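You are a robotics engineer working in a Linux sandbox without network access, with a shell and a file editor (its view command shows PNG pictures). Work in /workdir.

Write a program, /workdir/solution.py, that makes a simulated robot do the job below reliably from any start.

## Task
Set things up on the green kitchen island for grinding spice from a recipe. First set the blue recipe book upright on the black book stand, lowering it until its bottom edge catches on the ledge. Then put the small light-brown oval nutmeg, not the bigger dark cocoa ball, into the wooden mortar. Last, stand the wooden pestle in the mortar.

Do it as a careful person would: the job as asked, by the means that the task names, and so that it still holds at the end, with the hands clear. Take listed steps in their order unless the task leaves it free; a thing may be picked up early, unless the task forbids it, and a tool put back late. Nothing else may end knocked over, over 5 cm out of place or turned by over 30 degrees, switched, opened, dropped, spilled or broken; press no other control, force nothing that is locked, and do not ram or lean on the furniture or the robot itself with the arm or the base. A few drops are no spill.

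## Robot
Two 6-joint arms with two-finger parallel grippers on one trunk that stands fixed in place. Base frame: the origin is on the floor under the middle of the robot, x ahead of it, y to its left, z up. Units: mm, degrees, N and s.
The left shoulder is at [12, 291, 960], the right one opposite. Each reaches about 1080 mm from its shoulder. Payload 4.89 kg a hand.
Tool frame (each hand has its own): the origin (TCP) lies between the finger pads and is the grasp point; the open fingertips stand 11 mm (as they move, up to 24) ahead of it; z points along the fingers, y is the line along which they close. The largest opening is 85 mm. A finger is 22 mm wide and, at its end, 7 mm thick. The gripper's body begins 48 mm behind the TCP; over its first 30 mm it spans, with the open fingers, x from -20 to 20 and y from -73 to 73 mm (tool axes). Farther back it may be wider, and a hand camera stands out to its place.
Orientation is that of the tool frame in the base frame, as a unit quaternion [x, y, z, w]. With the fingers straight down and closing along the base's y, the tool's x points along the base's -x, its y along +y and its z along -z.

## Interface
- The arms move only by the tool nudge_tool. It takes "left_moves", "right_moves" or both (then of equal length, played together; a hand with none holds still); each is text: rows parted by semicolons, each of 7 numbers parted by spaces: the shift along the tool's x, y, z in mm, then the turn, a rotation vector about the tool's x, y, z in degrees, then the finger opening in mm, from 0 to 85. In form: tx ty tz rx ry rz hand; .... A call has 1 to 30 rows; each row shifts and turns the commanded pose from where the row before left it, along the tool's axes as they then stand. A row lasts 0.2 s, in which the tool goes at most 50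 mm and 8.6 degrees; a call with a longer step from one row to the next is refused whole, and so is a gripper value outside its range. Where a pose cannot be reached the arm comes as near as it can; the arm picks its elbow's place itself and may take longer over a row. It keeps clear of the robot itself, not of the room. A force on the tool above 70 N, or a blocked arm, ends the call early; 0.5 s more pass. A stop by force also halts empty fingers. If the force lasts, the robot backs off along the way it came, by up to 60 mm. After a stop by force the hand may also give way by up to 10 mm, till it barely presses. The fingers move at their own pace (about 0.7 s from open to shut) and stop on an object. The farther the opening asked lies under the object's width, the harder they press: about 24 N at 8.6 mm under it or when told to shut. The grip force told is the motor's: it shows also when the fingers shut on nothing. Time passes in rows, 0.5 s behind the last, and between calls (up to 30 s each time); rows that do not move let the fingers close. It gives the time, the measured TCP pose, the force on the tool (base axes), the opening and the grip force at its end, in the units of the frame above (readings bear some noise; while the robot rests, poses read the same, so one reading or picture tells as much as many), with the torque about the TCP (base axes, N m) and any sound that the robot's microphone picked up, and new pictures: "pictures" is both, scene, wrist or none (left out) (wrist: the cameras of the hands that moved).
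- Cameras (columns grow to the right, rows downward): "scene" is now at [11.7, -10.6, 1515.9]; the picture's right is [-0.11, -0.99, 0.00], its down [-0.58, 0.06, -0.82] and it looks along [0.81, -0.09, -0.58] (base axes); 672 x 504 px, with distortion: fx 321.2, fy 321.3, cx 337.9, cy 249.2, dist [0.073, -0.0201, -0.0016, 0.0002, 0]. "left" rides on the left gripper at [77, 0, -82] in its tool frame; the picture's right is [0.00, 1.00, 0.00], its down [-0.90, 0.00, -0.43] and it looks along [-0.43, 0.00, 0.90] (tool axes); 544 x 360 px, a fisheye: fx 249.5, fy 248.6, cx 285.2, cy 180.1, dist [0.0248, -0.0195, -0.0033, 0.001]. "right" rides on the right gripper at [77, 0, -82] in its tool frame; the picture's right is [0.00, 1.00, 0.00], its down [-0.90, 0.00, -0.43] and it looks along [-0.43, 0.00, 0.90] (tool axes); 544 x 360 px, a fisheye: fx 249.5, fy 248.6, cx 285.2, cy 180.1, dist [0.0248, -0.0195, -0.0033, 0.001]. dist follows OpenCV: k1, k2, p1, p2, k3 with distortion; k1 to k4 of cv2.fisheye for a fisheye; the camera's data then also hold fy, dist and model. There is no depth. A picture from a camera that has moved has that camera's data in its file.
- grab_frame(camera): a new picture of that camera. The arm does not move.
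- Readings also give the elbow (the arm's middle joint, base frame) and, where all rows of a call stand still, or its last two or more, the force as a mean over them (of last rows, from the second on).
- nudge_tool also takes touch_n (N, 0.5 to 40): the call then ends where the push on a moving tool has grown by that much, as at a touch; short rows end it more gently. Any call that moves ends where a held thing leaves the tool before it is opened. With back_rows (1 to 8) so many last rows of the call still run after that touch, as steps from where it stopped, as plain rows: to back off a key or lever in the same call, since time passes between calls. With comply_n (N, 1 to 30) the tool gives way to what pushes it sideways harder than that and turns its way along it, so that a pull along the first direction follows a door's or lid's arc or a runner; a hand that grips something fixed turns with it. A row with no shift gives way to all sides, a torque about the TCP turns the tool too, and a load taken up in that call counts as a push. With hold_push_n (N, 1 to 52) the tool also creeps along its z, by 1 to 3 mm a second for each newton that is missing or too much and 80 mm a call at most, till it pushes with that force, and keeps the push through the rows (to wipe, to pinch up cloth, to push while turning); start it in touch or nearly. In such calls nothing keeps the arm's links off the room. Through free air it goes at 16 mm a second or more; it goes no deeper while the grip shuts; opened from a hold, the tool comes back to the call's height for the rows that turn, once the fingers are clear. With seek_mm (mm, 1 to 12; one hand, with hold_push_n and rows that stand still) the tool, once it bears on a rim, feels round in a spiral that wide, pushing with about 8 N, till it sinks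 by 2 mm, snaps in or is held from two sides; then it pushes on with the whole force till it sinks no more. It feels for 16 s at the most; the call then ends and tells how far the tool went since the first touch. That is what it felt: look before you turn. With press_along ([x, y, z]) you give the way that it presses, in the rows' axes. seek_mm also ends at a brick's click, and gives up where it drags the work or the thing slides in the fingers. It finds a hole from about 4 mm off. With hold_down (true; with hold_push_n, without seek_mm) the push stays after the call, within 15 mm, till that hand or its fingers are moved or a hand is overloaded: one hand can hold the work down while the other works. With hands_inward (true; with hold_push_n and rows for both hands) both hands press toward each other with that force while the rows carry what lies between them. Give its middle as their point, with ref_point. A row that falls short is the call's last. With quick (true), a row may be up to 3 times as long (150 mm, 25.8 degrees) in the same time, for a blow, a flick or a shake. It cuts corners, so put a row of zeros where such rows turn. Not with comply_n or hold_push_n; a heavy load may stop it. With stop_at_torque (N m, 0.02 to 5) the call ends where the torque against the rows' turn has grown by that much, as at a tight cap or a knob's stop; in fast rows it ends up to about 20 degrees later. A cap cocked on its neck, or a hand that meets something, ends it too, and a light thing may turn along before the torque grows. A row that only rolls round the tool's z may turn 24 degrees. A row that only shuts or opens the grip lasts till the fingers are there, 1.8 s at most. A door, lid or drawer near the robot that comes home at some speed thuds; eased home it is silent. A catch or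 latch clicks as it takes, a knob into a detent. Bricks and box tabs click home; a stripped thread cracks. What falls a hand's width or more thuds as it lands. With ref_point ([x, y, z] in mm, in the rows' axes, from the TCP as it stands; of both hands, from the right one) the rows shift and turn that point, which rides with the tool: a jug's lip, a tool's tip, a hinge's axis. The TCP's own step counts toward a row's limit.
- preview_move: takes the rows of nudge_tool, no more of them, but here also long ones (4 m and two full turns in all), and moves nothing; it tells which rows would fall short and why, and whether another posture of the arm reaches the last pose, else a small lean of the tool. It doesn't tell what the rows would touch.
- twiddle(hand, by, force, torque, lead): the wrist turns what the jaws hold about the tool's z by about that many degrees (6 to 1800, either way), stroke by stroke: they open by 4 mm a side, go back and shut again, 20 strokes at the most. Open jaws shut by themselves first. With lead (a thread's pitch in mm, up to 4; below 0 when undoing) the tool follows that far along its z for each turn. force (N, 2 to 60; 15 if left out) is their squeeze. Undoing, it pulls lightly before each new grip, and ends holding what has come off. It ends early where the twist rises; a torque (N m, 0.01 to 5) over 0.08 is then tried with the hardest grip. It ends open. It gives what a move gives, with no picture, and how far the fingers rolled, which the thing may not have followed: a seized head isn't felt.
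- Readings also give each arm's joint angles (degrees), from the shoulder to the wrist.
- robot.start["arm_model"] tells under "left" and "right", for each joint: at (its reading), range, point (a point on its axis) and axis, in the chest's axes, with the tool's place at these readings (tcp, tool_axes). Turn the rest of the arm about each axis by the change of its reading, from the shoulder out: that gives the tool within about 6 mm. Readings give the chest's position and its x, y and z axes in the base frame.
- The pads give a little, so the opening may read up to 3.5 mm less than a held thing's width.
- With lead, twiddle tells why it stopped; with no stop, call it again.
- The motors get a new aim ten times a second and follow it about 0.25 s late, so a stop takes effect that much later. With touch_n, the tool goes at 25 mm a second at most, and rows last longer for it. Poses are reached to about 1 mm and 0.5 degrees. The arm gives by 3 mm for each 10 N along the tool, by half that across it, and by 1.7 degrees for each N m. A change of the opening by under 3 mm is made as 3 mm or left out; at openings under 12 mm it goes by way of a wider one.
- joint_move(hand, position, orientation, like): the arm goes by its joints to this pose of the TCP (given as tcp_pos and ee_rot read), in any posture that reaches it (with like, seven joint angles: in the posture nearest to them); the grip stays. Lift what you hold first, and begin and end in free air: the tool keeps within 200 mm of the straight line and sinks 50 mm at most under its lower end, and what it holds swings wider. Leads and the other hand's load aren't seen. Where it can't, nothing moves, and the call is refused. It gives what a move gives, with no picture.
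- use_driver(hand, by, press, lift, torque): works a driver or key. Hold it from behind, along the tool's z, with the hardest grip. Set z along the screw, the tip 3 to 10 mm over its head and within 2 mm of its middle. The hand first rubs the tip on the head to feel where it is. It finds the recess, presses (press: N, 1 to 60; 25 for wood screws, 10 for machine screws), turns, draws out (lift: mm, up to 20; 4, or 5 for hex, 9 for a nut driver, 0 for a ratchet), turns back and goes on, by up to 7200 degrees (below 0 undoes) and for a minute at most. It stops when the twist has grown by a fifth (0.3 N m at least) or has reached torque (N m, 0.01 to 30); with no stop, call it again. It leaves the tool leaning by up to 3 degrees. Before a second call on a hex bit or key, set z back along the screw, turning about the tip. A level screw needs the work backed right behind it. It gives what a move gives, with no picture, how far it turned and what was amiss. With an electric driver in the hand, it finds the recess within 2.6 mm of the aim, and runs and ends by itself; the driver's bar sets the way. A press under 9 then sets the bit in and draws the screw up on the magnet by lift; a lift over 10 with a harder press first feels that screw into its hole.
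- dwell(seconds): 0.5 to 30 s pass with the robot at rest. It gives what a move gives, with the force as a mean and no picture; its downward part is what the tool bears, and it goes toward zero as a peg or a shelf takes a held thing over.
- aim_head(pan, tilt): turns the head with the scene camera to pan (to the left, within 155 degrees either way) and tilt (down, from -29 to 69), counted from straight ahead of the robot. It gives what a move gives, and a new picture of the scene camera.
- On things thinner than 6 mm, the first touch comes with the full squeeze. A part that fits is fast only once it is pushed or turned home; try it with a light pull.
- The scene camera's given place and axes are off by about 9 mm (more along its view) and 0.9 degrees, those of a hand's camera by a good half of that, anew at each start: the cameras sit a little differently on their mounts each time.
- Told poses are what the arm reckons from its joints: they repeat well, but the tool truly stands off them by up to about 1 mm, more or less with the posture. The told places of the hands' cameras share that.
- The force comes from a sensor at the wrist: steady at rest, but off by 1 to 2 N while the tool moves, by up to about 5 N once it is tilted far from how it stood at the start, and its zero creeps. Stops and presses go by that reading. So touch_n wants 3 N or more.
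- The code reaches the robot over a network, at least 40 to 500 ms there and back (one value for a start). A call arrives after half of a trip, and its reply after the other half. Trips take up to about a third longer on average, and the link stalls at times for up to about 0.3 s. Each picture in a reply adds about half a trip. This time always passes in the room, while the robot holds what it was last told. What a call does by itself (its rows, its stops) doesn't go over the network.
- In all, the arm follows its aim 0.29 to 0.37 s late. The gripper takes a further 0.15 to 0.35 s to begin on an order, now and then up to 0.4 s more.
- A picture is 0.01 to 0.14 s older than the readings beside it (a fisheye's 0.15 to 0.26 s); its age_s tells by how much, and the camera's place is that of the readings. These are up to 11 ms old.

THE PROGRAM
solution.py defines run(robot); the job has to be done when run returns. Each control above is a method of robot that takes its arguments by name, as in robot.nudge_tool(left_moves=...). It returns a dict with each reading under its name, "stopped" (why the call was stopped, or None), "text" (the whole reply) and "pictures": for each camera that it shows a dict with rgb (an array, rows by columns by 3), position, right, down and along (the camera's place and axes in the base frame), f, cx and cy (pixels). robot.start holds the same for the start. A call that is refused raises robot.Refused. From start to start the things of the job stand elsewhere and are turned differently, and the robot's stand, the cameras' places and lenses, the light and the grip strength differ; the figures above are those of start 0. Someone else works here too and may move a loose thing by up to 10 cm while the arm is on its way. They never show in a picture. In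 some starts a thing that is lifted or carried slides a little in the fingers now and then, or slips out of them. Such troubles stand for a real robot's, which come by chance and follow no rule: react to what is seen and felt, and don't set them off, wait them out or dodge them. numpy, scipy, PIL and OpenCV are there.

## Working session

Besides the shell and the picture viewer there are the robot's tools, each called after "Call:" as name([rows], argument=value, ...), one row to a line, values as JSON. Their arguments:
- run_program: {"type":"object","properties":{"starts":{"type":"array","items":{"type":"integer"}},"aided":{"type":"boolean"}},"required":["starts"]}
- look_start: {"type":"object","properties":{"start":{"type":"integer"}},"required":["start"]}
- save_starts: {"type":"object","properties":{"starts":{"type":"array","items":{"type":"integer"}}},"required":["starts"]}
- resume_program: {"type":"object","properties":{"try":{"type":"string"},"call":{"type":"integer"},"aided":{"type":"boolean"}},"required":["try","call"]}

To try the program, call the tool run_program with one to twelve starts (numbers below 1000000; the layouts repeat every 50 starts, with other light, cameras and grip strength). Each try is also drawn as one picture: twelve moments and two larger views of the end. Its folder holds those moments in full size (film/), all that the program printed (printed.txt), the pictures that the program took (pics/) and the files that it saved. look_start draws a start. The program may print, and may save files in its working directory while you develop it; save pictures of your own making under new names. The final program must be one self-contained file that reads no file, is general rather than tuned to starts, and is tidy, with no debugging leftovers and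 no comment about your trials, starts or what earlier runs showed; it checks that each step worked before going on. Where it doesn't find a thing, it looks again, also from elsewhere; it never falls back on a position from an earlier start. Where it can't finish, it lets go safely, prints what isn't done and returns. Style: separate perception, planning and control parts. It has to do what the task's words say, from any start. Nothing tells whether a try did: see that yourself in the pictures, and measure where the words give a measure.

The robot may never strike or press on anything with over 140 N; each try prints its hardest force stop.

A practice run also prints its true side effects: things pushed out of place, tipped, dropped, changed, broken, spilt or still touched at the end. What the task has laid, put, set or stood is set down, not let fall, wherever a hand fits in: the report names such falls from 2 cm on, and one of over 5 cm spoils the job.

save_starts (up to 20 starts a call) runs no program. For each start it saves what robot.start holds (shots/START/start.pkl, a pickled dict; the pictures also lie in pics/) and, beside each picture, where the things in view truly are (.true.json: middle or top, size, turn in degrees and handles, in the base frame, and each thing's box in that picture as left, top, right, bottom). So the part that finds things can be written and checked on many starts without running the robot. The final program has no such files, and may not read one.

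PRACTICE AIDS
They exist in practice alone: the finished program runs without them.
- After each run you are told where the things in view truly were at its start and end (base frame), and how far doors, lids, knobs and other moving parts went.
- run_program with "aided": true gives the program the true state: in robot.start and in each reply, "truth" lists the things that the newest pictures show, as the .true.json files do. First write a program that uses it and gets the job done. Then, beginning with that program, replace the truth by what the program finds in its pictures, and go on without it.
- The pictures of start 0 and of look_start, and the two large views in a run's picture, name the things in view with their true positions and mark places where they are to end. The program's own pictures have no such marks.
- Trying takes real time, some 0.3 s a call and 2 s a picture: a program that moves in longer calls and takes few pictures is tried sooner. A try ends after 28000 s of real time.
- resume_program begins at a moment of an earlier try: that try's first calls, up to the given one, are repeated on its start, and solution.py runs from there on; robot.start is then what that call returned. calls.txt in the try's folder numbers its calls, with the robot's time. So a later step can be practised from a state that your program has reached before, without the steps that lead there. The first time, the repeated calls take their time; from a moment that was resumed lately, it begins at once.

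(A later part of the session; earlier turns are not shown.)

Call:
resume_program(try="029_start218", call=61, aided=true)

```text
start 218: the program ran to its end; ended at 223 s after 25 calls; force stops 0; side effects: none; picture: runs/031_start218/film.png
truly, at the start (base frame, mm): recipe book middle [588.0, -340.0, 1048.0], turned -90.0 degrees; book stand middle [762.0, -61.0, 1041.0], turned 73.0 degrees; nutmeg middle [462.0, 269.0, 950.0], turned 180.0 degrees; wooden mortar middle [704.0, 219.0, 993.0], turned 38.0 degrees; pestle middle [759.0, 414.0, 961.0], turned -180.0 degrees
truly, at the end (base frame, mm): recipe book middle [761.0, -54.0, 1059.0], turned 73.0 degrees; book stand middle [762.0, -60.0, 1041.0], turned 73.0 degrees; nutmeg middle [462.0, 270.0, 950.0], turned -179.0 degrees; wooden mortar middle [704.0, 219.0, 993.0], turned 38.0 degrees; pestle middle [759.0, 414.0, 961.0], turned -180.0 degrees; cocoa ball middle [520.0, 280.0, 956.0], turned 90.0 degrees; red peas storage jar middle [710.0, 520.0, 999.0], turned -100.0 degrees; lid middle [710.0, 520.0, 1052.0], turned -100.0 degrees
24:24.5/0.0
20.4:20.5/0.0 24.2:24.5/0.1
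19.8:20.5/0.1 23.6:23.2/0.0
19.2:20.0/1.3 23.0:22.8/0.2
18.6:16.8/0.0 22.400000000000002:22.5/0.0
18.0:18.0/0.0 21.8:22.5/0.0
19.2:19.2/0.1 23.0:23.2/0.1
17.7:18.0/2.1 21.5:21.5/0.2
19.2:18.8/0.1 23.0:22.8/0.1
17.4:18.0/0.6 21.2:20.8/0.2
19.2:20.8/0.1 23.0:24.0/0.0
17.1:17.5/3.6 20.900000000000002:20.5/0.1
19.2:20.5/0.0 23.0:23.5/0.1
```

```bash
cd /workdir; cat > solution.py <<'PY'
def run(robot):
    def n(g,rows=1,**k):
        r=robot.nudge_tool(left_moves=';'.join([f'0 0 0 0 0 0 {g:.2f}']*rows),**k)
        return f"{g:.1f}:{r['left_finger_gap']}/{r['left_grip_force']}{'!' if r['stopped'] else ''}"
    def d():
        r=robot.dwell(seconds=0.5)
        return f"{r['left_finger_gap']}/{r['left_grip_force']}"
    for g in (20.3,20.0,19.7,19.4,19.1,18.8,18.5,18.2,17.9,17.6):
        print(n(g+3.1),n(g),d(),d(),d()); n(27)
PY
```

```text
(no output)
```

Call:
resume_program(try="029_start218", call=61, aided=true)

```text
start 218: the program ran to its end; ended at 271 s after 60 calls; force stops 0; side effects: island nutmeg broken; picture: runs/032_start218/film.png
truly, at the start (base frame, mm): recipe book middle [588.0, -340.0, 1048.0], turned -90.0 degrees; book stand middle [762.0, -61.0, 1041.0], turned 73.0 degrees; nutmeg middle [462.0, 269.0, 950.0], turned 180.0 degrees; wooden mortar middle [704.0, 219.0, 993.0], turned 38.0 degrees; pestle middle [759.0, 414.0, 961.0], turned -180.0 degrees
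truly, at the end (base frame, mm): recipe book middle [761.0, -54.0, 1059.0], turned 73.0 degrees; book stand middle [762.0, -60.0, 1041.0], turned 73.0 degrees; nutmeg middle [462.0, 270.0, 950.0], turned -179.0 degrees; wooden mortar middle [704.0, 219.0, 993.0], turned 38.0 degrees; pestle middle [759.0, 414.0, 961.0], turned -180.0 degrees; cocoa ball middle [520.0, 280.0, 956.0], turned 90.0 degrees; red peas storage jar middle [710.0, 520.0, 999.0], turned -100.0 degrees; lid middle [710.0, 520.0, 1052.0], turned -100.0 degrees
23.4:23.2/0.0 20.3:20.5/0.0 20.5/0.1 20.5/0.1 20.5/0.0
23.1:23.2/0.2 20.0:20.5/0.0 20.5/0.0 20.5/0.0 20.5/0.0
22.8:23.2/0.1 19.7:20.0/1.6 20.0/0.6 20.0/1.1 20.0/1.1
22.5:22.8/0.2 19.4:20.0/1.1 20.0/0.6 20.0/1.7 20.0/1.1
22.2:21.5/0.1 19.1:19.5/2.6 19.5/2.7 19.5/2.4 19.5/2.4
21.9:22.5/0.0 18.8:19.5/3.0 19.5/4.0 19.5/3.2 19.5/3.7
21.6:21.2/0.1 18.5:19.5/4.0 19.5/4.0 19.5/4.1 19.5/3.6
21.3:21.2/0.1 18.2:19.5/4.3 19.5/4.0 19.5/4.0 19.5/4.3
21.0:21.2/0.0 17.9:15.5/32.3 17.5/0.0 17.5/0.0 17.5/0.1
20.7:20.8/0.0 17.6:17.5/0.1 17.5/0.0 17.5/0.1 17.5/0.0
```

```bash
cd /workdir; grep "g0.00" runs/029_start218/log.txt | grep " l " | head -2 | cut -c1-120; cat > solution.py <<'PY'
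def run(robot):
    def n(g,rows=1,m='0 0 0 0 0 0',**k):
        r=robot.nudge_tool(left_moves=';'.join([f'{m} {g:.2f}']*rows),**k)
        return f"{g:.1f}:{r['left_finger_gap']}/{r['left_grip_force']}{'!' if r['stopped'] else ''} z{r['left_tcp_pos'][2]} Fz{r['left_wrist_force'][2]}"
    def d():
        r=robot.dwell(seconds=0.5)
        return f"{r['left_finger_gap']}/{r['left_grip_force']}"
    print(n(46,m='0 0 -2.5 0 0 0'))
    for _ in range(3):
        print(n(24),n(20.5),n(17.5),d(),d(),d())
PY
```

```text
232   618     l 1 [736 413 970] g0.00/27.5 43.6N F[1.2, 0.4, 0.3] 
233   623     l 21 [ 709  414 1084] g0.00/27.5 43.9N F[1.8, 0.0, -3.2] 
```

Call:
resume_program(try="029_start218", call=61, aided=true)

```text
start 218: the program ran to its end; ended at 210 s after 19 calls; force stops 0; side effects: island nutmeg is still touched; picture: runs/033_start218/film.png
truly, at the start (base frame, mm): recipe book middle [588.0, -340.0, 1048.0], turned -90.0 degrees; book stand middle [762.0, -61.0, 1041.0], turned 73.0 degrees; nutmeg middle [462.0, 269.0, 950.0], turned 180.0 degrees; wooden mortar middle [704.0, 219.0, 993.0], turned 38.0 degrees; pestle middle [759.0, 414.0, 961.0], turned -180.0 degrees
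truly, at the end (base frame, mm): recipe book middle [761.0, -54.0, 1059.0], turned 73.0 degrees; book stand middle [762.0, -60.0, 1041.0], turned 73.0 degrees; nutmeg middle [462.0, 270.0, 950.0], turned -178.0 degrees; wooden mortar middle [704.0, 219.0, 993.0], turned 38.0 degrees; pestle middle [759.0, 414.0, 961.0], turned -180.0 degrees; cocoa ball middle [520.0, 280.0, 956.0], turned 90.0 degrees; red peas storage jar middle [710.0, 520.0, 999.0], turned -100.0 degrees; lid middle [710.0, 520.0, 1052.0], turned -100.0 degrees
46.0:46.5/0.0 z969.4 Fz0.1
24.0:24.5/0.0 z969.5 Fz-0.2 20.5:20.5/0.1 z969.5 Fz-0.3 17.5:19.2/8.8 z969.6 Fz-0.2 19.2/8.9 19.2/9.1 19.2/9.7
24.0:23.5/0.0 z969.6 Fz-0.4 20.5:20.5/0.0 z969.5 Fz-0.4 17.5:19.2/9.1 z969.6 Fz-0.3 19.2/8.9 19.2/9.5 19.2/8.6
24.0:23.5/0.1 z968.9 Fz0.3 20.5:20.8/0.2 z968.9 Fz0.4 17.5:19.2/9.1 z969.0 Fz0.4 19.2/9.1 19.2/9.0 19.2/10.0
```

```bash
cd /workdir; cat > solution.py <<'PY'
def run(robot):
    def n(g,rows=1,m='0 0 0 0 0 0',**k):
        r=robot.nudge_tool(left_moves=';'.join([f'{m} {g:.2f}']+[f'0 0 0 0 0 0 {g:.2f}']*rows),**k)
        return f"{r['left_finger_gap']}/{r['left_grip_force']}{'!' if r['stopped'] else ''} z{r['left_tcp_pos'][2]} Fz{r['left_mean force'][2]}"
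    n(46,m='0 0 -30 0 0 0'); n(46,m='45 0 0 0 0 0'); n(19.5); print(n(19.5,4,m='0 0 27 0 0 0'))
    for _ in range(12):
        print(n(19.5,4,m='0 0 0.6 0 0 0'))
    n(19.5,m='0 0 -30 0 0 0')
PY
```

```text
(no output)
```

Call:
resume_program(try="029_start218", call=61, aided=true)

```text
start 218: the program crashed; ended at 183 s after 1 calls; force stops 0; side effects: none; picture: runs/034_start218/film.png
truly, at the start (base frame, mm): recipe book middle [588.0, -340.0, 1048.0], turned -90.0 degrees; book stand middle [762.0, -61.0, 1041.0], turned 73.0 degrees; nutmeg middle [462.0, 269.0, 950.0], turned 180.0 degrees; wooden mortar middle [704.0, 219.0, 993.0], turned 38.0 degrees; pestle middle [759.0, 414.0, 961.0], turned -180.0 degrees
truly, at the end (base frame, mm): recipe book middle [761.0, -54.0, 1059.0], turned 73.0 degrees; book stand middle [762.0, -60.0, 1041.0], turned 73.0 degrees; nutmeg middle [462.0, 269.0, 950.0], turned 180.0 degrees; wooden mortar middle [704.0, 219.0, 993.0], turned 38.0 degrees; pestle middle [759.0, 414.0, 961.0], turned -180.0 degrees; cocoa ball middle [520.0, 280.0, 956.0], turned 90.0 degrees; red peas storage jar middle [710.0, 520.0, 999.0], turned -100.0 degrees; lid middle [710.0, 520.0, 1052.0], turned -100.0 degrees
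Traceback (most recent call last):
  File "solution.py", line 5, in run
    n(46,m='0 0 -30 0 0 0'); n(46,m='45 0 0 0 0 0'); n(19.5); print(n(19.5,4,m='0 0 27 0 0 0'))
    ~^^^^^^^^^^^^^^^^^^^^^^
  File "solution.py", line 4, in n
    return f"{r['left_finger_gap']}/{r['left_grip_force']}{'!' if r['stopped'] else ''} z{r['left_tcp_pos'][2]} Fz{r['left_mean force'][2]}"
                                                                                                                   ~^^^^^^^^^^^^^^^^^^^
KeyError: 'left_mean force'
```

```bash
cd /workdir && cat dev/build.sh && wc -l src/*.py
```

```text
#!/bin/bash
# build.sh [dev]
cd /workdir
python - "$1" <<'PY'
import glob,sys
s='\n\n'.join(open(f).read().strip('\n')+'\n' for f in sorted(glob.glob('src/[0-9]*.py')))
s=s.replace('"""\n\n\nimport contextlib','"""\n\nimport contextlib')
if sys.argv[1]=='dev': s+=open('dev/tail.py').read()
open('solution.py','w').write(s)
PY
python -c "import solution" && wc -l solution.py
    8 src/00_head.py
  140 src/10_geometry.py
  110 src/20_robot.py
  168 src/30_shapes.py
  117 src/40_views.py
  179 src/50_fit.py
  262 src/60_world.py
  174 src/70_errands.py
  343 src/80_planner.py
  402 src/90_control.py
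 1903 total
```

```bash
cd /workdir && cat src/70_errands.py
```

```text
# =============================================================================
# Planning: the three errands
# =============================================================================

@dataclass
class Options:
    """Poses to choose from, cheapest first."""
    poses: np.ndarray
    costs: np.ndarray

    @classmethod
    def of(cls, pairs):
        return cls(*map(np.array, zip(*sorted(pairs, key=lambda pair: pair[1]))))


class Errand:
    """Bringing one thing to its host.

    grasps are tool poses in the thing's frame; the fingers may stop short of one by shortfall. They come in
    opened to one of wide, are told the squeezes until they press, read between narrow and broad while they
    hold, and open to release. The thing is first raised by lift, and swing limits the lever of its weight.

    goals() are poses of the thing; those that cost more than bearable call for another grasp. The thing comes
    to a goal in a straight line from hover, an offset in its own frame, and may touch down so many mm early
    or late and so many degrees askew; with no late, it is let go at the goal without touching.

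    misses are the tool poses of grasps that failed, snags the places where the thing touched too early,
    and doubted the views that last guided it wrongly.
    """
    can_pass = False
    swing, bearable, shortfall = np.inf, 1000, 7

    def __init__(self, world, thing):
        self.world, self.thing, self.target = world, thing, thing.host
        self.grasps = Options.of(self._grasps())
        self.origin, self.misses, self.snags, self.doubted, self.releases = None, [], [], [], 0

    def relative(self, thing):
        return inverse(self.target.placed) @ thing.placed

    def goals(self):
        return Options.of((self.target.placed @ seat, cost) for seat, cost in self._seats())

    def way_in(self, placed, grasps):
        """The tool poses at which the fingers have come in on the thing, so placed, and those at which they shut."""
        return placed @ grasps, placed @ grasps

    def is_down(self, goal):
        return dot(apply(inverse(goal), self.thing.placed[:3, 3]), unit(self.hover)) < self.early

    def is_true(self, goal):
        """Whether the held thing points the way it should."""
        return angle(self.thing.placed[:3, 2], goal[:3, 2]) < self.askew


class BookErrand(Errand):
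    words = 'the recipe book on the stand'
    squeezes, narrow, broad, release = (0,), 10, 21, 25
    hover, lift, late, askew = 32 * Z, 170, 14, 8
    can_pass = True
    swing, bearable, shortfall = 70, 80, 14

    def __init__(self, world):
        super().__init__(world, world.book)

    def _grasps(self):
        spots = [(across, depth) for across in (-62, -46, -24, 0, 24, 46, 62) for depth in (13, 21, 31, 42)]
        spots += [(across, depth) for across in (-44, 44) for depth in (65, 110)]
        ways = list(itertools.product(spots, range(-90, 91, 15)))
        ways += [((68 * end, depth), -slant * end)
                 for end in (1, -1) for depth in (13, 21, 31) for slant in (64, 70, 76)]
        for ((across, depth), slant), side in itertools.product(ways, (1, -1)):
            z = turn(Y, -slant)[:3, :3] @ -Z
            tool = frame(z, side * np.cross(Y, z), (across, 0, BOOK_HALF[2] - depth))
            if np.min(BOOK.distance(apply(tool, PALM[:, :3])) - PALM[:, 3]) > 5:
                shallow = np.interp(depth, (13, 21, 31, 42), (36, 18, 7, 0))
                yield tool, shallow + np.interp(abs(across), (0, 46, 62, 68), (0, 2, 6, 16))

    def _seats(self):
        """Square and in the middle of the ledge; askew and off the middle only where the reach is short."""
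        ways = [(lean, 0, 0) for lean in (21, 18, 15, 12)]
        ways += [(lean, skew * way, aside * end) for way in (1, -1) for end in (1, -1)
                 for lean, skew, aside in ((21, 0, 12), (18, 4, 12), (14, 8, 12), (16, 9, 16), (16, 9, 26))]
        for lean, skew, aside in dict.fromkeys(ways):
            seat = on_ledge(lean, skew, aside, 1.5)
            snagged = min(sum(norm(seat[:3, 3] - snag) < 2 for snag in self.snags), 2)
            yield seat, 0.8 * (21 - lean) + 4 * abs(skew) + abs(aside) + 30 * (abs(skew) > 8) + 12 * snagged

    @property
    def sunk(self):
        """Whether the book stands on its bottom edge, but leans too far for the fingers to get under it."""
        return abs(self.thing.placed[2, 1]) > 0.58 and apply(self.thing.placed, -BOOK_HALF * Z)[2] < TABLE + 25

    @property
    def wide(self):
        return (40,) if self.sunk else (40, 26)

    def way_in(self, placed, grasps):
        """A sunk book is caught behind its top edge with one fingertip, and tipped up before the fingers shut."""
        if not self.sunk:
            return super().way_in(placed, grasps)
        under = -np.sign(placed[2, 1])
        edge = BOOK_HALF * (0, under, 1)
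        raised = placed @ turn(X, 20 * under, about=edge * (1, 1, -1))
        tips = apply(grasps, [(side, 0, fingertip(self.wide[0])) for side in (-11, 11)])[..., 2].min(axis=-1)
        catching = pose(at=np.multiply.outer(edge[2] - 13 - tips, Z) - 8 * under * Y) @ grasps
        return shift(apply(placed, edge) - apply(raised, edge)) @ raised @ catching, raised @ grasps

    @property
    def early(self):
        """If the book keeps touching early, it may slide the last bit once its edge is behind the lip."""
        return 8 if len(self.snags) < 3 else 18

    def done(self):
        book = self.relative(self.thing)
        corners = apply(book, BOOK_HALF * [(-1, 1, -1), (1, 1, -1)])
        seated = np.all((corners[:, 1] > LIP_FACE + 5) & (corners[:, 1] < 0) & (abs(corners[:, 2] - LEDGE_TOP) < 9))
        return seated and abs(book[0, 3]) < 35 and angle(book[:3, 2], turn(X, -22)[:3, 2]) < 9 and book[1, 1] > 0


class NutmegErrand(Errand):
    words = 'the nutmeg in the mortar'
    wide, squeezes, narrow, broad, release = (46, 34), (24, 20.5, 17.5), 18, 26, 33
    hover, lift, early, late, askew = 100 * X, 120, 12, None, 180

    def __init__(self, world):
        super().__init__(world, world.nutmeg)

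    def _grasps(self):
        for spin, skew, pitch, roll, back in itertools.product((0, 180), (0, -15, 15, -30, 30), (0, -15, 15, -30, 30),
                                                               (0, -12, 12), (16, 18, 20)):
            tool = turn(X, spin + skew) @ turn(Y, pitch) @ turn(Z, roll) @ frame(-X, Z, back * X)
            yield tool, 0.5 * abs(skew) + 0.3 * abs(pitch) + 0.8 * abs(roll) + 3 * (back - 16)

    def _seats(self):
        """Near the wall and among the peppercorns, which leaves the bare floor to the pestle."""
        for bearing, radius, tilt, spin in itertools.product(range(0, 360, 30), (21, 17, 12), (0, 6, 12, 19), (0, 180)):
            astray = angle(heading(bearing), self.world.peppercorns)
            yield on_floor(bearing, radius, tilt, spin), 2 * (21 - radius) + 0.2 * abs(tilt - 12) + 0.2 * astray

    def done(self):
        at = self.relative(self.thing)[:3, 3]
        return norm(at[:2]) < 45 and at[2] > MORTAR_FLOOR


class PestleErrand(Errand):
    words = 'the pestle in the mortar'
    wide, squeezes, narrow, broad, release = (50, 38), (0,), 22, 32, 62
    hover, lift, early, late, askew = 92 * Z, 120, 9, 14, 3.5

    def __init__(self, world):
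        super().__init__(world, world.pestle)

    def _grasps(self):
        rolls = sorted({*range(-180, 180, 30), -20, -10, 10, 20})
        for along, pitch, roll, back, side in itertools.product((3, 18, 35, 55), (0, 15, 30, 45), rolls,
                                                                (7, 11), (1, -1)):
            tool = shift(0, 0, along) @ turn(Z, roll) @ turn(Y, -pitch) @ frame(-X, side * Z, back * X)
            yield tool, 0.3 * abs(along - 15) + 0.1 * abs(pitch - 30) + 0.2 * min(abs(roll), 30) + back - 7

    def _seats(self):
        """Upright on the bare part of the floor, clear of the nutmeg."""
        taken = np.array([self.relative(self.world.nutmeg)[:3, 3], *self.snags]) * [1, 1, 0]
        bearing = max(range(0, 360, 10), key=lambda bearing: angle(heading(bearing), self.world.peppercorns)
                      - np.sum(6 * np.maximum(33 - norm(22 * heading(bearing) - taken), 0)))
        for spin in range(0, 360, 15):
            yield on_foot(bearing, 22) @ turn(Z, spin), 0

    def done(self):
        """It is to stand on its foot; if it has tipped over several times, leaning on the rim will do."""
        pestle = self.relative(self.thing)
        foot, lean = apply(pestle, -100 * Z), angle(pestle[:3, 2], Z)
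        most = (12, 12, 12, 40, 40, 60)[min(self.releases, 5)]
        return norm(foot[:2]) < 50 and foot[2] < MORTAR_FLOOR + 30 and lean < most
```

```bash
cd /workdir && cat src/90_control.py
```

```text
# =============================================================================
# Control: the hands
# =============================================================================

MAX_ROWS = 30
TOUCH, NUDGE = 4.0, 12.0


class Link:
    """The robot, with its latest readings."""

    def __init__(self, robot):
        self.robot, self.readings = robot, dict(robot.start)

    def call(self, control, **arguments):
        try:
            reply = getattr(self.robot, control)(**arguments)
        except self.robot.Refused as refusal:
            raise Trouble(f'{control} was refused: {refusal}') from refusal
        self.readings.update(reply)
        return reply


class Hand:
    """One arm with its gripper and camera; load is the thing it holds, and hold that thing's pose in the tool."""

    def __init__(self, link, name, side):
        self.link, self.name, self.arm = link, name, Arm(side)
        self.camera = Camera(link.robot.start['pictures'][name])
        self.home = self.arm.solve(frame(-Z, -X, (400, 450 * side, 1350)))
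        self.opening = OPEN
        self.load = self.hold = self.least_gap = None

    def read(self, name):
        return self.link.readings[f'{self.name}_{name}']

    @property
    def tool(self):
        return pose(Rotation.from_quat(self.read('ee_rot')).as_matrix(), self.read('tcp_pos'))

    @property
    def posture(self):
        return np.delete(self.read('joint angles'), 2)

    @property
    def gap(self):
        return self.read('finger_gap')

    def riding(self):
        own = gripper_balls(self.gap)
        return np.vstack([own, carried(self.hold, self.load.shape.cover)]) if self.load else own

    def balls(self, *postures):
        """The arm with its load, as it stands and in those of the given postures that it can reach."""
        postures = np.array([self.posture, *postures])
        return self.arm.balls(postures[~np.isnan(postures[:, 0])], self.riding()).reshape(-1, 4)

    def _nudge(self, steps, **options):
        rows = ';'.join(' '.join(f'{value:.3f}' for value in (*step, self.opening)) for step in steps)
        stopped = self.link.call('nudge_tool', **{f'{self.name}_moves': rows}, **options)['stopped']
        if self.load:
            thing = self.load
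            thing.placed = self.tool @ self.hold
            if self.gap < self.least_gap or 'left the tool' in str(stopped):
                self.load = None
                thing.drop()
                self.link.call('dwell', seconds=2)
                raise Trouble(f'the {thing.name} slipped out of the fingers')
        return stopped

    def _play(self, tools, **options):
        """Goes through the poses, one to a row; tells why it stopped early, if it did."""
        tools = list(tools)
        while tools:
            way = [self.tool, *line(self.tool, tools[0], 48), *tools[1:]]
            way, tools = way[:MAX_ROWS + 1], way[MAX_ROWS + 1:]
            stopped = self._nudge([difference(a, b) for a, b in zip(way, way[1:])], **options)
            if stopped:
                return stopped
            if norm(self.tool[:3, 3] - way[-1][:3, 3]) > 10:
                return 'it fell short'
        return None

    def move(self, tools):
        """Goes through the poses and comes to rest."""
        stopped = self._play([*tools, tools[-1], tools[-1]])
        if stopped:
            raise Blocked(f'the {self.name} arm did not get there: {stopped}')

    def follow(self, legs):
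        """Follows a route, slowly where it leaves little room, with a pause at each corner; if blocked, backs off."""
        tools = [self.tool]
        for postures, slack in legs:
            way = self.arm.tool(postures)
            paces = np.clip(1.2 * slack, 10, 30 if self.load else 42)
            for tool, following, pace in zip(way, way[1:], paces):
                step = difference(tools[-1], following)
                if max(norm(step[:3]), 6 * norm(step[3:])) > pace:
                    tools.append(tool)
            tools += [way[-1], way[-1]]
        try:
            self.move(tools)
        except Blocked:
            reached = np.argmin([norm(difference(self.tool, tool)) for tool in tools])
            self._play(tools[:reached][:-5:-1])
            raise

    def creep(self, *targets, step=4.0, force=TOUCH):
        """Feels its way through the target poses; tells whether it touched something."""
        corners = [self.tool, *targets]
        tools = np.concatenate([line(a, b, step) for a, b in zip(corners, corners[1:])])
        return bool(self._play(tools, touch_n=force))

    def withdraw(self):
        """Draws the fingers straight back, as far as the arm reaches and nothing is in the way."""
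        self.creep(self.tool @ backed(STANDOFF), step=5, force=NUDGE)

    def open_to(self, opening):
        """Opens or shuts the fingers; they then count as empty."""
        self.load, before, self.opening = None, self.opening, opening
        if opening != before:
            self._nudge([np.zeros(6)])

    def grip(self, errand, grasp):
        """Shuts the fingers on the errand's thing, no harder than the errand allows."""
        for opening in errand.squeezes:
            self.open_to(opening)
            if self.read('grip_force') > 3:
                break
        self.least_gap = max(errand.narrow, self.opening + 0.7)
        if not self.least_gap < self.gap < errand.broad:
            raise Trouble(f'the fingers did not get hold of the {errand.thing.name}')
        self.load, self.hold = errand.thing, inverse(grasp)


# =============================================================================
# Control: the job
# =============================================================================

# Each stop of a survey: the camera's place, the spot it looks at and the side that is up (left hand).
SURVEY = (((430, 400, 1420), (850, 250), (-1, 0.3, 0)), ((560, 300, 1380), (640, 300), (-0.7, -1, 0)),
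          ((520, 620, 1370), (640, 440), (-0.7, -1, 0)), ((730, 470, 1400), (740, 430), (0.2, -1, 0)),
          ((800, 170, 1400), (790, 170), (0.6, -1, 0)), ((470, 110, 1380), (600, 110), (0.1, -1, 0)))
TURNS = 30
LEEWAY = 3.0


class Job:
    def __init__(self, robot):
        self.link = Link(robot)
        self.hands = (Hand(self.link, 'right', -1), Hand(self.link, 'left', 1))
        self.world = World()
        self.planner = Planner(self.world)

    def other(self, hand):
        return self.hands[hand is self.hands[0]]

    def holder(self, thing):
        return next((hand for hand in self.hands if hand.load is thing), None)

    def travel(self, hand, posture, **limits):
        hand.follow(self.planner.route(hand, posture, self.other(hand).balls(), **limits))

    def go(self, hand, posture, **limits):
        """Travels, after sending the other hand home if it is in the way."""
        other = self.other(hand)
        sweep = hand.arm.balls(np.linspace(hand.posture, posture, 12), hand.riding())
        if not other.load and separation(sweep, other.balls()).min() < 30:
            self.travel(other, other.home)
        self.travel(hand, posture, **limits)

    def view(self, hand):
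        picture = self.link.call('grab_frame', camera=hand.name)['pictures'][hand.name]
        body = np.vstack([each.arm.balls(each.posture, gripper_balls(each.gap)) for each in self.hands])
        return View(picture, hand.camera, body)

    def look(self):
        return [self.view(hand) for hand in self.hands]

    def watch(self, hand, thing, placed, plans=(), views=()):
        """Turns a free hand's camera on a pose of the thing, clear of the postures planned for the other arm."""
        other = self.other(hand)
        eyes = [view.eye for view in views] + [apply(other.tool, CAMERA[:3, 3])]
        pivot = (placed @ inverse(other.hold))[:3, 1] if other.load is thing and thing.large else None
        for posture in self.planner.viewpoints(hand, thing, placed, other.balls(*plans), eyes, pivot)[:40:10]:
            with contextlib.suppress(NoWay, Blocked):
                return self.travel(hand, posture)

    def survey(self):
        """Looks over the whole table with both hands' cameras."""
        views = []
        for hand in self.hands:
            mirror, own = np.array([1, hand.arm.side, 1]), []
            hand.open_to(OPEN)
            for eye, spot, up in SURVEY:
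                self.go(hand, hand.arm.solve(looking(eye * mirror, (*spot, TABLE) * mirror, up * mirror)))
                own.append(self.view(hand))
            if hand.camera.table_colour is None:
                learn_table_colour(own)
                calibrate(own, hand.tool)
            views += own
            self.travel(hand, hand.home)
        return views

    def find(self, thing, within=NEAR):
        """Finds a thing again, from where the cameras are or else from elsewhere; tells how far it has moved."""
        before, views = thing.centre, self.look()
        free = itertools.cycle(sorted((hand for hand in self.hands if not hand.load),
                                      key=lambda hand: norm(hand.arm.base - before)))
        for least in (FAIR, FAIR, 0.36, 0.33):
            if self.world.locate(thing, views, within, least):
                return views, norm(thing.centre - before)
            hand = next(free)
            self.watch(hand, thing, thing.placed, views=views)
            views = views[-4:] + [self.view(hand)]
        if not any(hand.load for hand in self.hands):
            views = views[-2:] + self.survey()
        if not self.world.locate(thing, views, np.inf, 0.3):
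            raise Lost(f'the {thing.name} is not to be seen')
        return views, np.inf

    def track(self, hand, views, plans=()):
        """Finds how the held thing sits in the fingers, from elsewhere if the views leave doubt."""
        other = self.other(hand)
        for _ in range(2):
            if self.world.follow(hand, views):
                return
            self.watch(other, hand.load, hand.load.placed, plans, views)
            views = views + [self.view(other)]
        self.world.follow(hand, views, FAIR / 2)

    def inspect(self, thing):
        """Looks at a thing from new sides, to learn where its neighbours are and how much room there is."""
        views = []
        for hand in 2 * [hand for hand in self.hands if not hand.load]:
            self.watch(hand, thing, thing.placed, views=views)
            views.append(self.view(hand))
            self.world.clutter.carve(views[-1])
        for other in self.world.things:
            if norm(other.centre - thing.centre) < 300 and not self.holder(other):
                self.world.locate(other, views)

    def take(self, errand, plan):
        """Comes in along the fingers and shuts them on the thing."""
        hand, (entry, reached, tool) = plan.hand, plan.way_in(errand)
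        try:
            touched = hand.creep(entry, reached) or (not close(reached, tool) and hand.creep(tool, force=NUDGE))
            if touched and norm(hand.tool[:3, 3] - tool[:3, 3]) > errand.shortfall:
                raise Trouble(f'the fingers met something on their way to the {errand.thing.name}')
            hand.grip(errand, plan.grasp @ inverse(tool) @ hand.tool if touched else plan.grasp)
        except Trouble:
            errand.misses.append(tool)
            hand.open_to(plan.gap)
            hand.move(line(hand.tool, entry, 8))
            raise

    def pick_up(self, errand):
        thing = errand.thing
        plan = self.planner.choose_grasp(self.hands, errand)
        hand = plan.hand
        waiting, *coming = hand.arm.solve(plan.way_in(errand))
        hand.open_to(plan.gap)
        self.go(hand, waiting)
        self.watch(self.other(hand), thing, thing.placed, coming)
        views, moved = self.find(thing)
        if (moved > 8 or errand.origin is not None) and self.world.pot.distance(thing.centre, 150) < 150:
            self.world.locate(self.world.pot, views)
        if moved > 8 or errand.done() or not self.planner.still_fits(errand, plan):
            return
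        errand.origin, thing.sure, thing.evidence = thing.placed, False, 0
        self.take(errand, plan)
        hand.move(self.planner.way_up(hand, errand))

    def put_back(self, hand, errand):
        """Sets the held thing down where it can be taken anew, or else straight below."""
        tool = shift(0, 0, -300) @ hand.tool
        with contextlib.suppress(NoWay):
            back = self.planner.choose_parking(hand, errand)
            self.go(hand, hand.arm.solve(shift(0, 0, 25) @ back), swing=errand.swing)
            tool = shift(0, 0, -6) @ back
        hand.creep(tool, step=3)
        hand.open_to(errand.wide[-1])
        hand.withdraw()

    def pass_over(self, giver, errand):
        """Passes the thing to the other hand, which can take it another way."""
        thing, taker = errand.thing, self.other(giver)
        posture, plan = self.planner.choose_pass(giver, taker, errand)
        self.go(giver, posture, swing=errand.swing)
        taker.open_to(plan.gap)
        self.watch(taker, thing, thing.placed)
        views = self.look()
        self.track(giver, views)
        _, plan = self.planner.choose_pass(giver, taker, errand, thing.placed[None])
        taker.open_to(plan.gap)
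        self.travel(taker, taker.arm.solve(plan.way_in(errand)[0]))
        self.world.follow(giver, views + [self.view(taker)])
        self.take(errand, plan)
        giver.open_to(errand.wide[0])
        giver.withdraw()
        self.travel(giver, giver.home)

    def line_up(self, hand, errand):
        """Brings the held thing over its goal, looking on the way, and gives that goal."""
        thing = errand.thing
        for attempt in range(6):
            goal = self.planner.choose_goal(hand, errand)
            hover, tool = (goal @ shift(offset) @ inverse(hand.hold) for offset in (errand.hover, 0 * Z))
            if attempt and close(thing.placed, goal @ shift(errand.hover)):
                return goal
            plans = hand.arm.solve(np.array([hover, tool, tool @ backed(STANDOFF)]))
            self.go(hand, plans[0], swing=errand.swing, short=0 if attempt else 120)
            if not attempt:
                watched = goal @ shift(errand.hover) if thing.large else goal
                self.watch(self.other(hand), thing, watched, plans, errand.doubted)
            views, _ = self.find(errand.target)
            if thing.large:
                self.track(hand, views, plans)
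        raise Trouble(f'the {thing.name} does not come to rest over the {errand.target.name}')

    def set_down(self, hand, errand):
        """Lowers the held thing onto its target, and lets go once touch and pictures agree."""
        thing, target, goal = errand.thing, errand.target, self.line_up(hand, errand)

        def tool(height):
            return goal @ shift(height * unit(errand.hover)) @ inverse(hand.hold)

        touched = (hand.creep(tool(norm(errand.hover)), tool(errand.early + 4))
                   or hand.creep(tool(-(errand.late or 0)), step=2))
        before, views = target.centre, self.look()
        self.world.locate(target, views)
        if thing.large:
            self.track(hand, views, hand.arm.solve(hand.tool @ backed(STANDOFF))[None])
        down, true = errand.is_down(goal), errand.is_true(goal)
        if not (down and true) or (errand.late and not touched) or norm(target.centre - before) > 12:
            errand.doubted = views
            if true and not down:
                errand.snags.append(apply(inverse(target.placed), goal[:3, 3]))
            hand.move(line(hand.tool, tool(norm(errand.hover)), 8))
            raise Trouble(f'the {thing.name} did not come down on the {target.name} as it should')
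        errand.releases += 1
        hand.open_to(errand.release)
        hand.withdraw()

    def deliver(self, hand, errand):
        """Sets the held thing down on its target or, where this grasp will not do, changes the grasp."""
        try:
            self.set_down(hand, errand)
        except NoWay as trouble:
            if errand.can_pass and isinstance(trouble, WrongGrasp):
                self.pass_over(hand, errand)
            elif self.planner.leeway > 2 * LEEWAY:
                self.put_back(hand, errand)
            else:
                raise

    def carry_out(self, errand):
        """Works at an errand, a step at a time, until its thing is seen to rest at the target."""
        thing, stuck, losses = errand.thing, False, 0
        self.planner.leeway = 0
        for _ in range(TURNS):
            hand = self.holder(thing)
            try:
                if stuck:
                    stuck = False
                    self.inspect(errand.target if hand else thing)
                elif hand:
                    self.deliver(hand, errand)
                elif not thing.sure:
                    self.find(thing, 2 * NEAR)
                elif not errand.done():
                    self.pick_up(errand)
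                if thing.sure and not self.holder(thing) and errand.done():
                    return
            except Trouble as trouble:
                losses += isinstance(trouble, Lost)
                if losses > 3:
                    raise
                print(f'Trying again: {trouble}.')
                stuck = isinstance(trouble, (NoWay, Blocked))
                if isinstance(trouble, NoWay):
                    self.planner.leeway = min(self.planner.leeway + LEEWAY, 4 * LEEWAY)
        raise Trouble('too many attempts failed')

    def run(self):
        errands = [kind(self.world) for kind in (BookErrand, NutmegErrand, PestleErrand)]
        try:
            self.world.chart(self.survey())
            while errands:
                self.carry_out(errands[0])
                errands.pop(0)
        except Trouble as trouble:
            print(f'Giving up: {trouble}. Not done: {", ".join(errand.words for errand in errands)}.')
        for hand in sorted(self.hands, key=lambda hand: hand.load is None):
            with contextlib.suppress(Trouble):
                if hand.load:
                    self.put_back(hand, errands[0])
                self.go(hand, hand.home)


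def run(robot):
    Job(robot).run()
```

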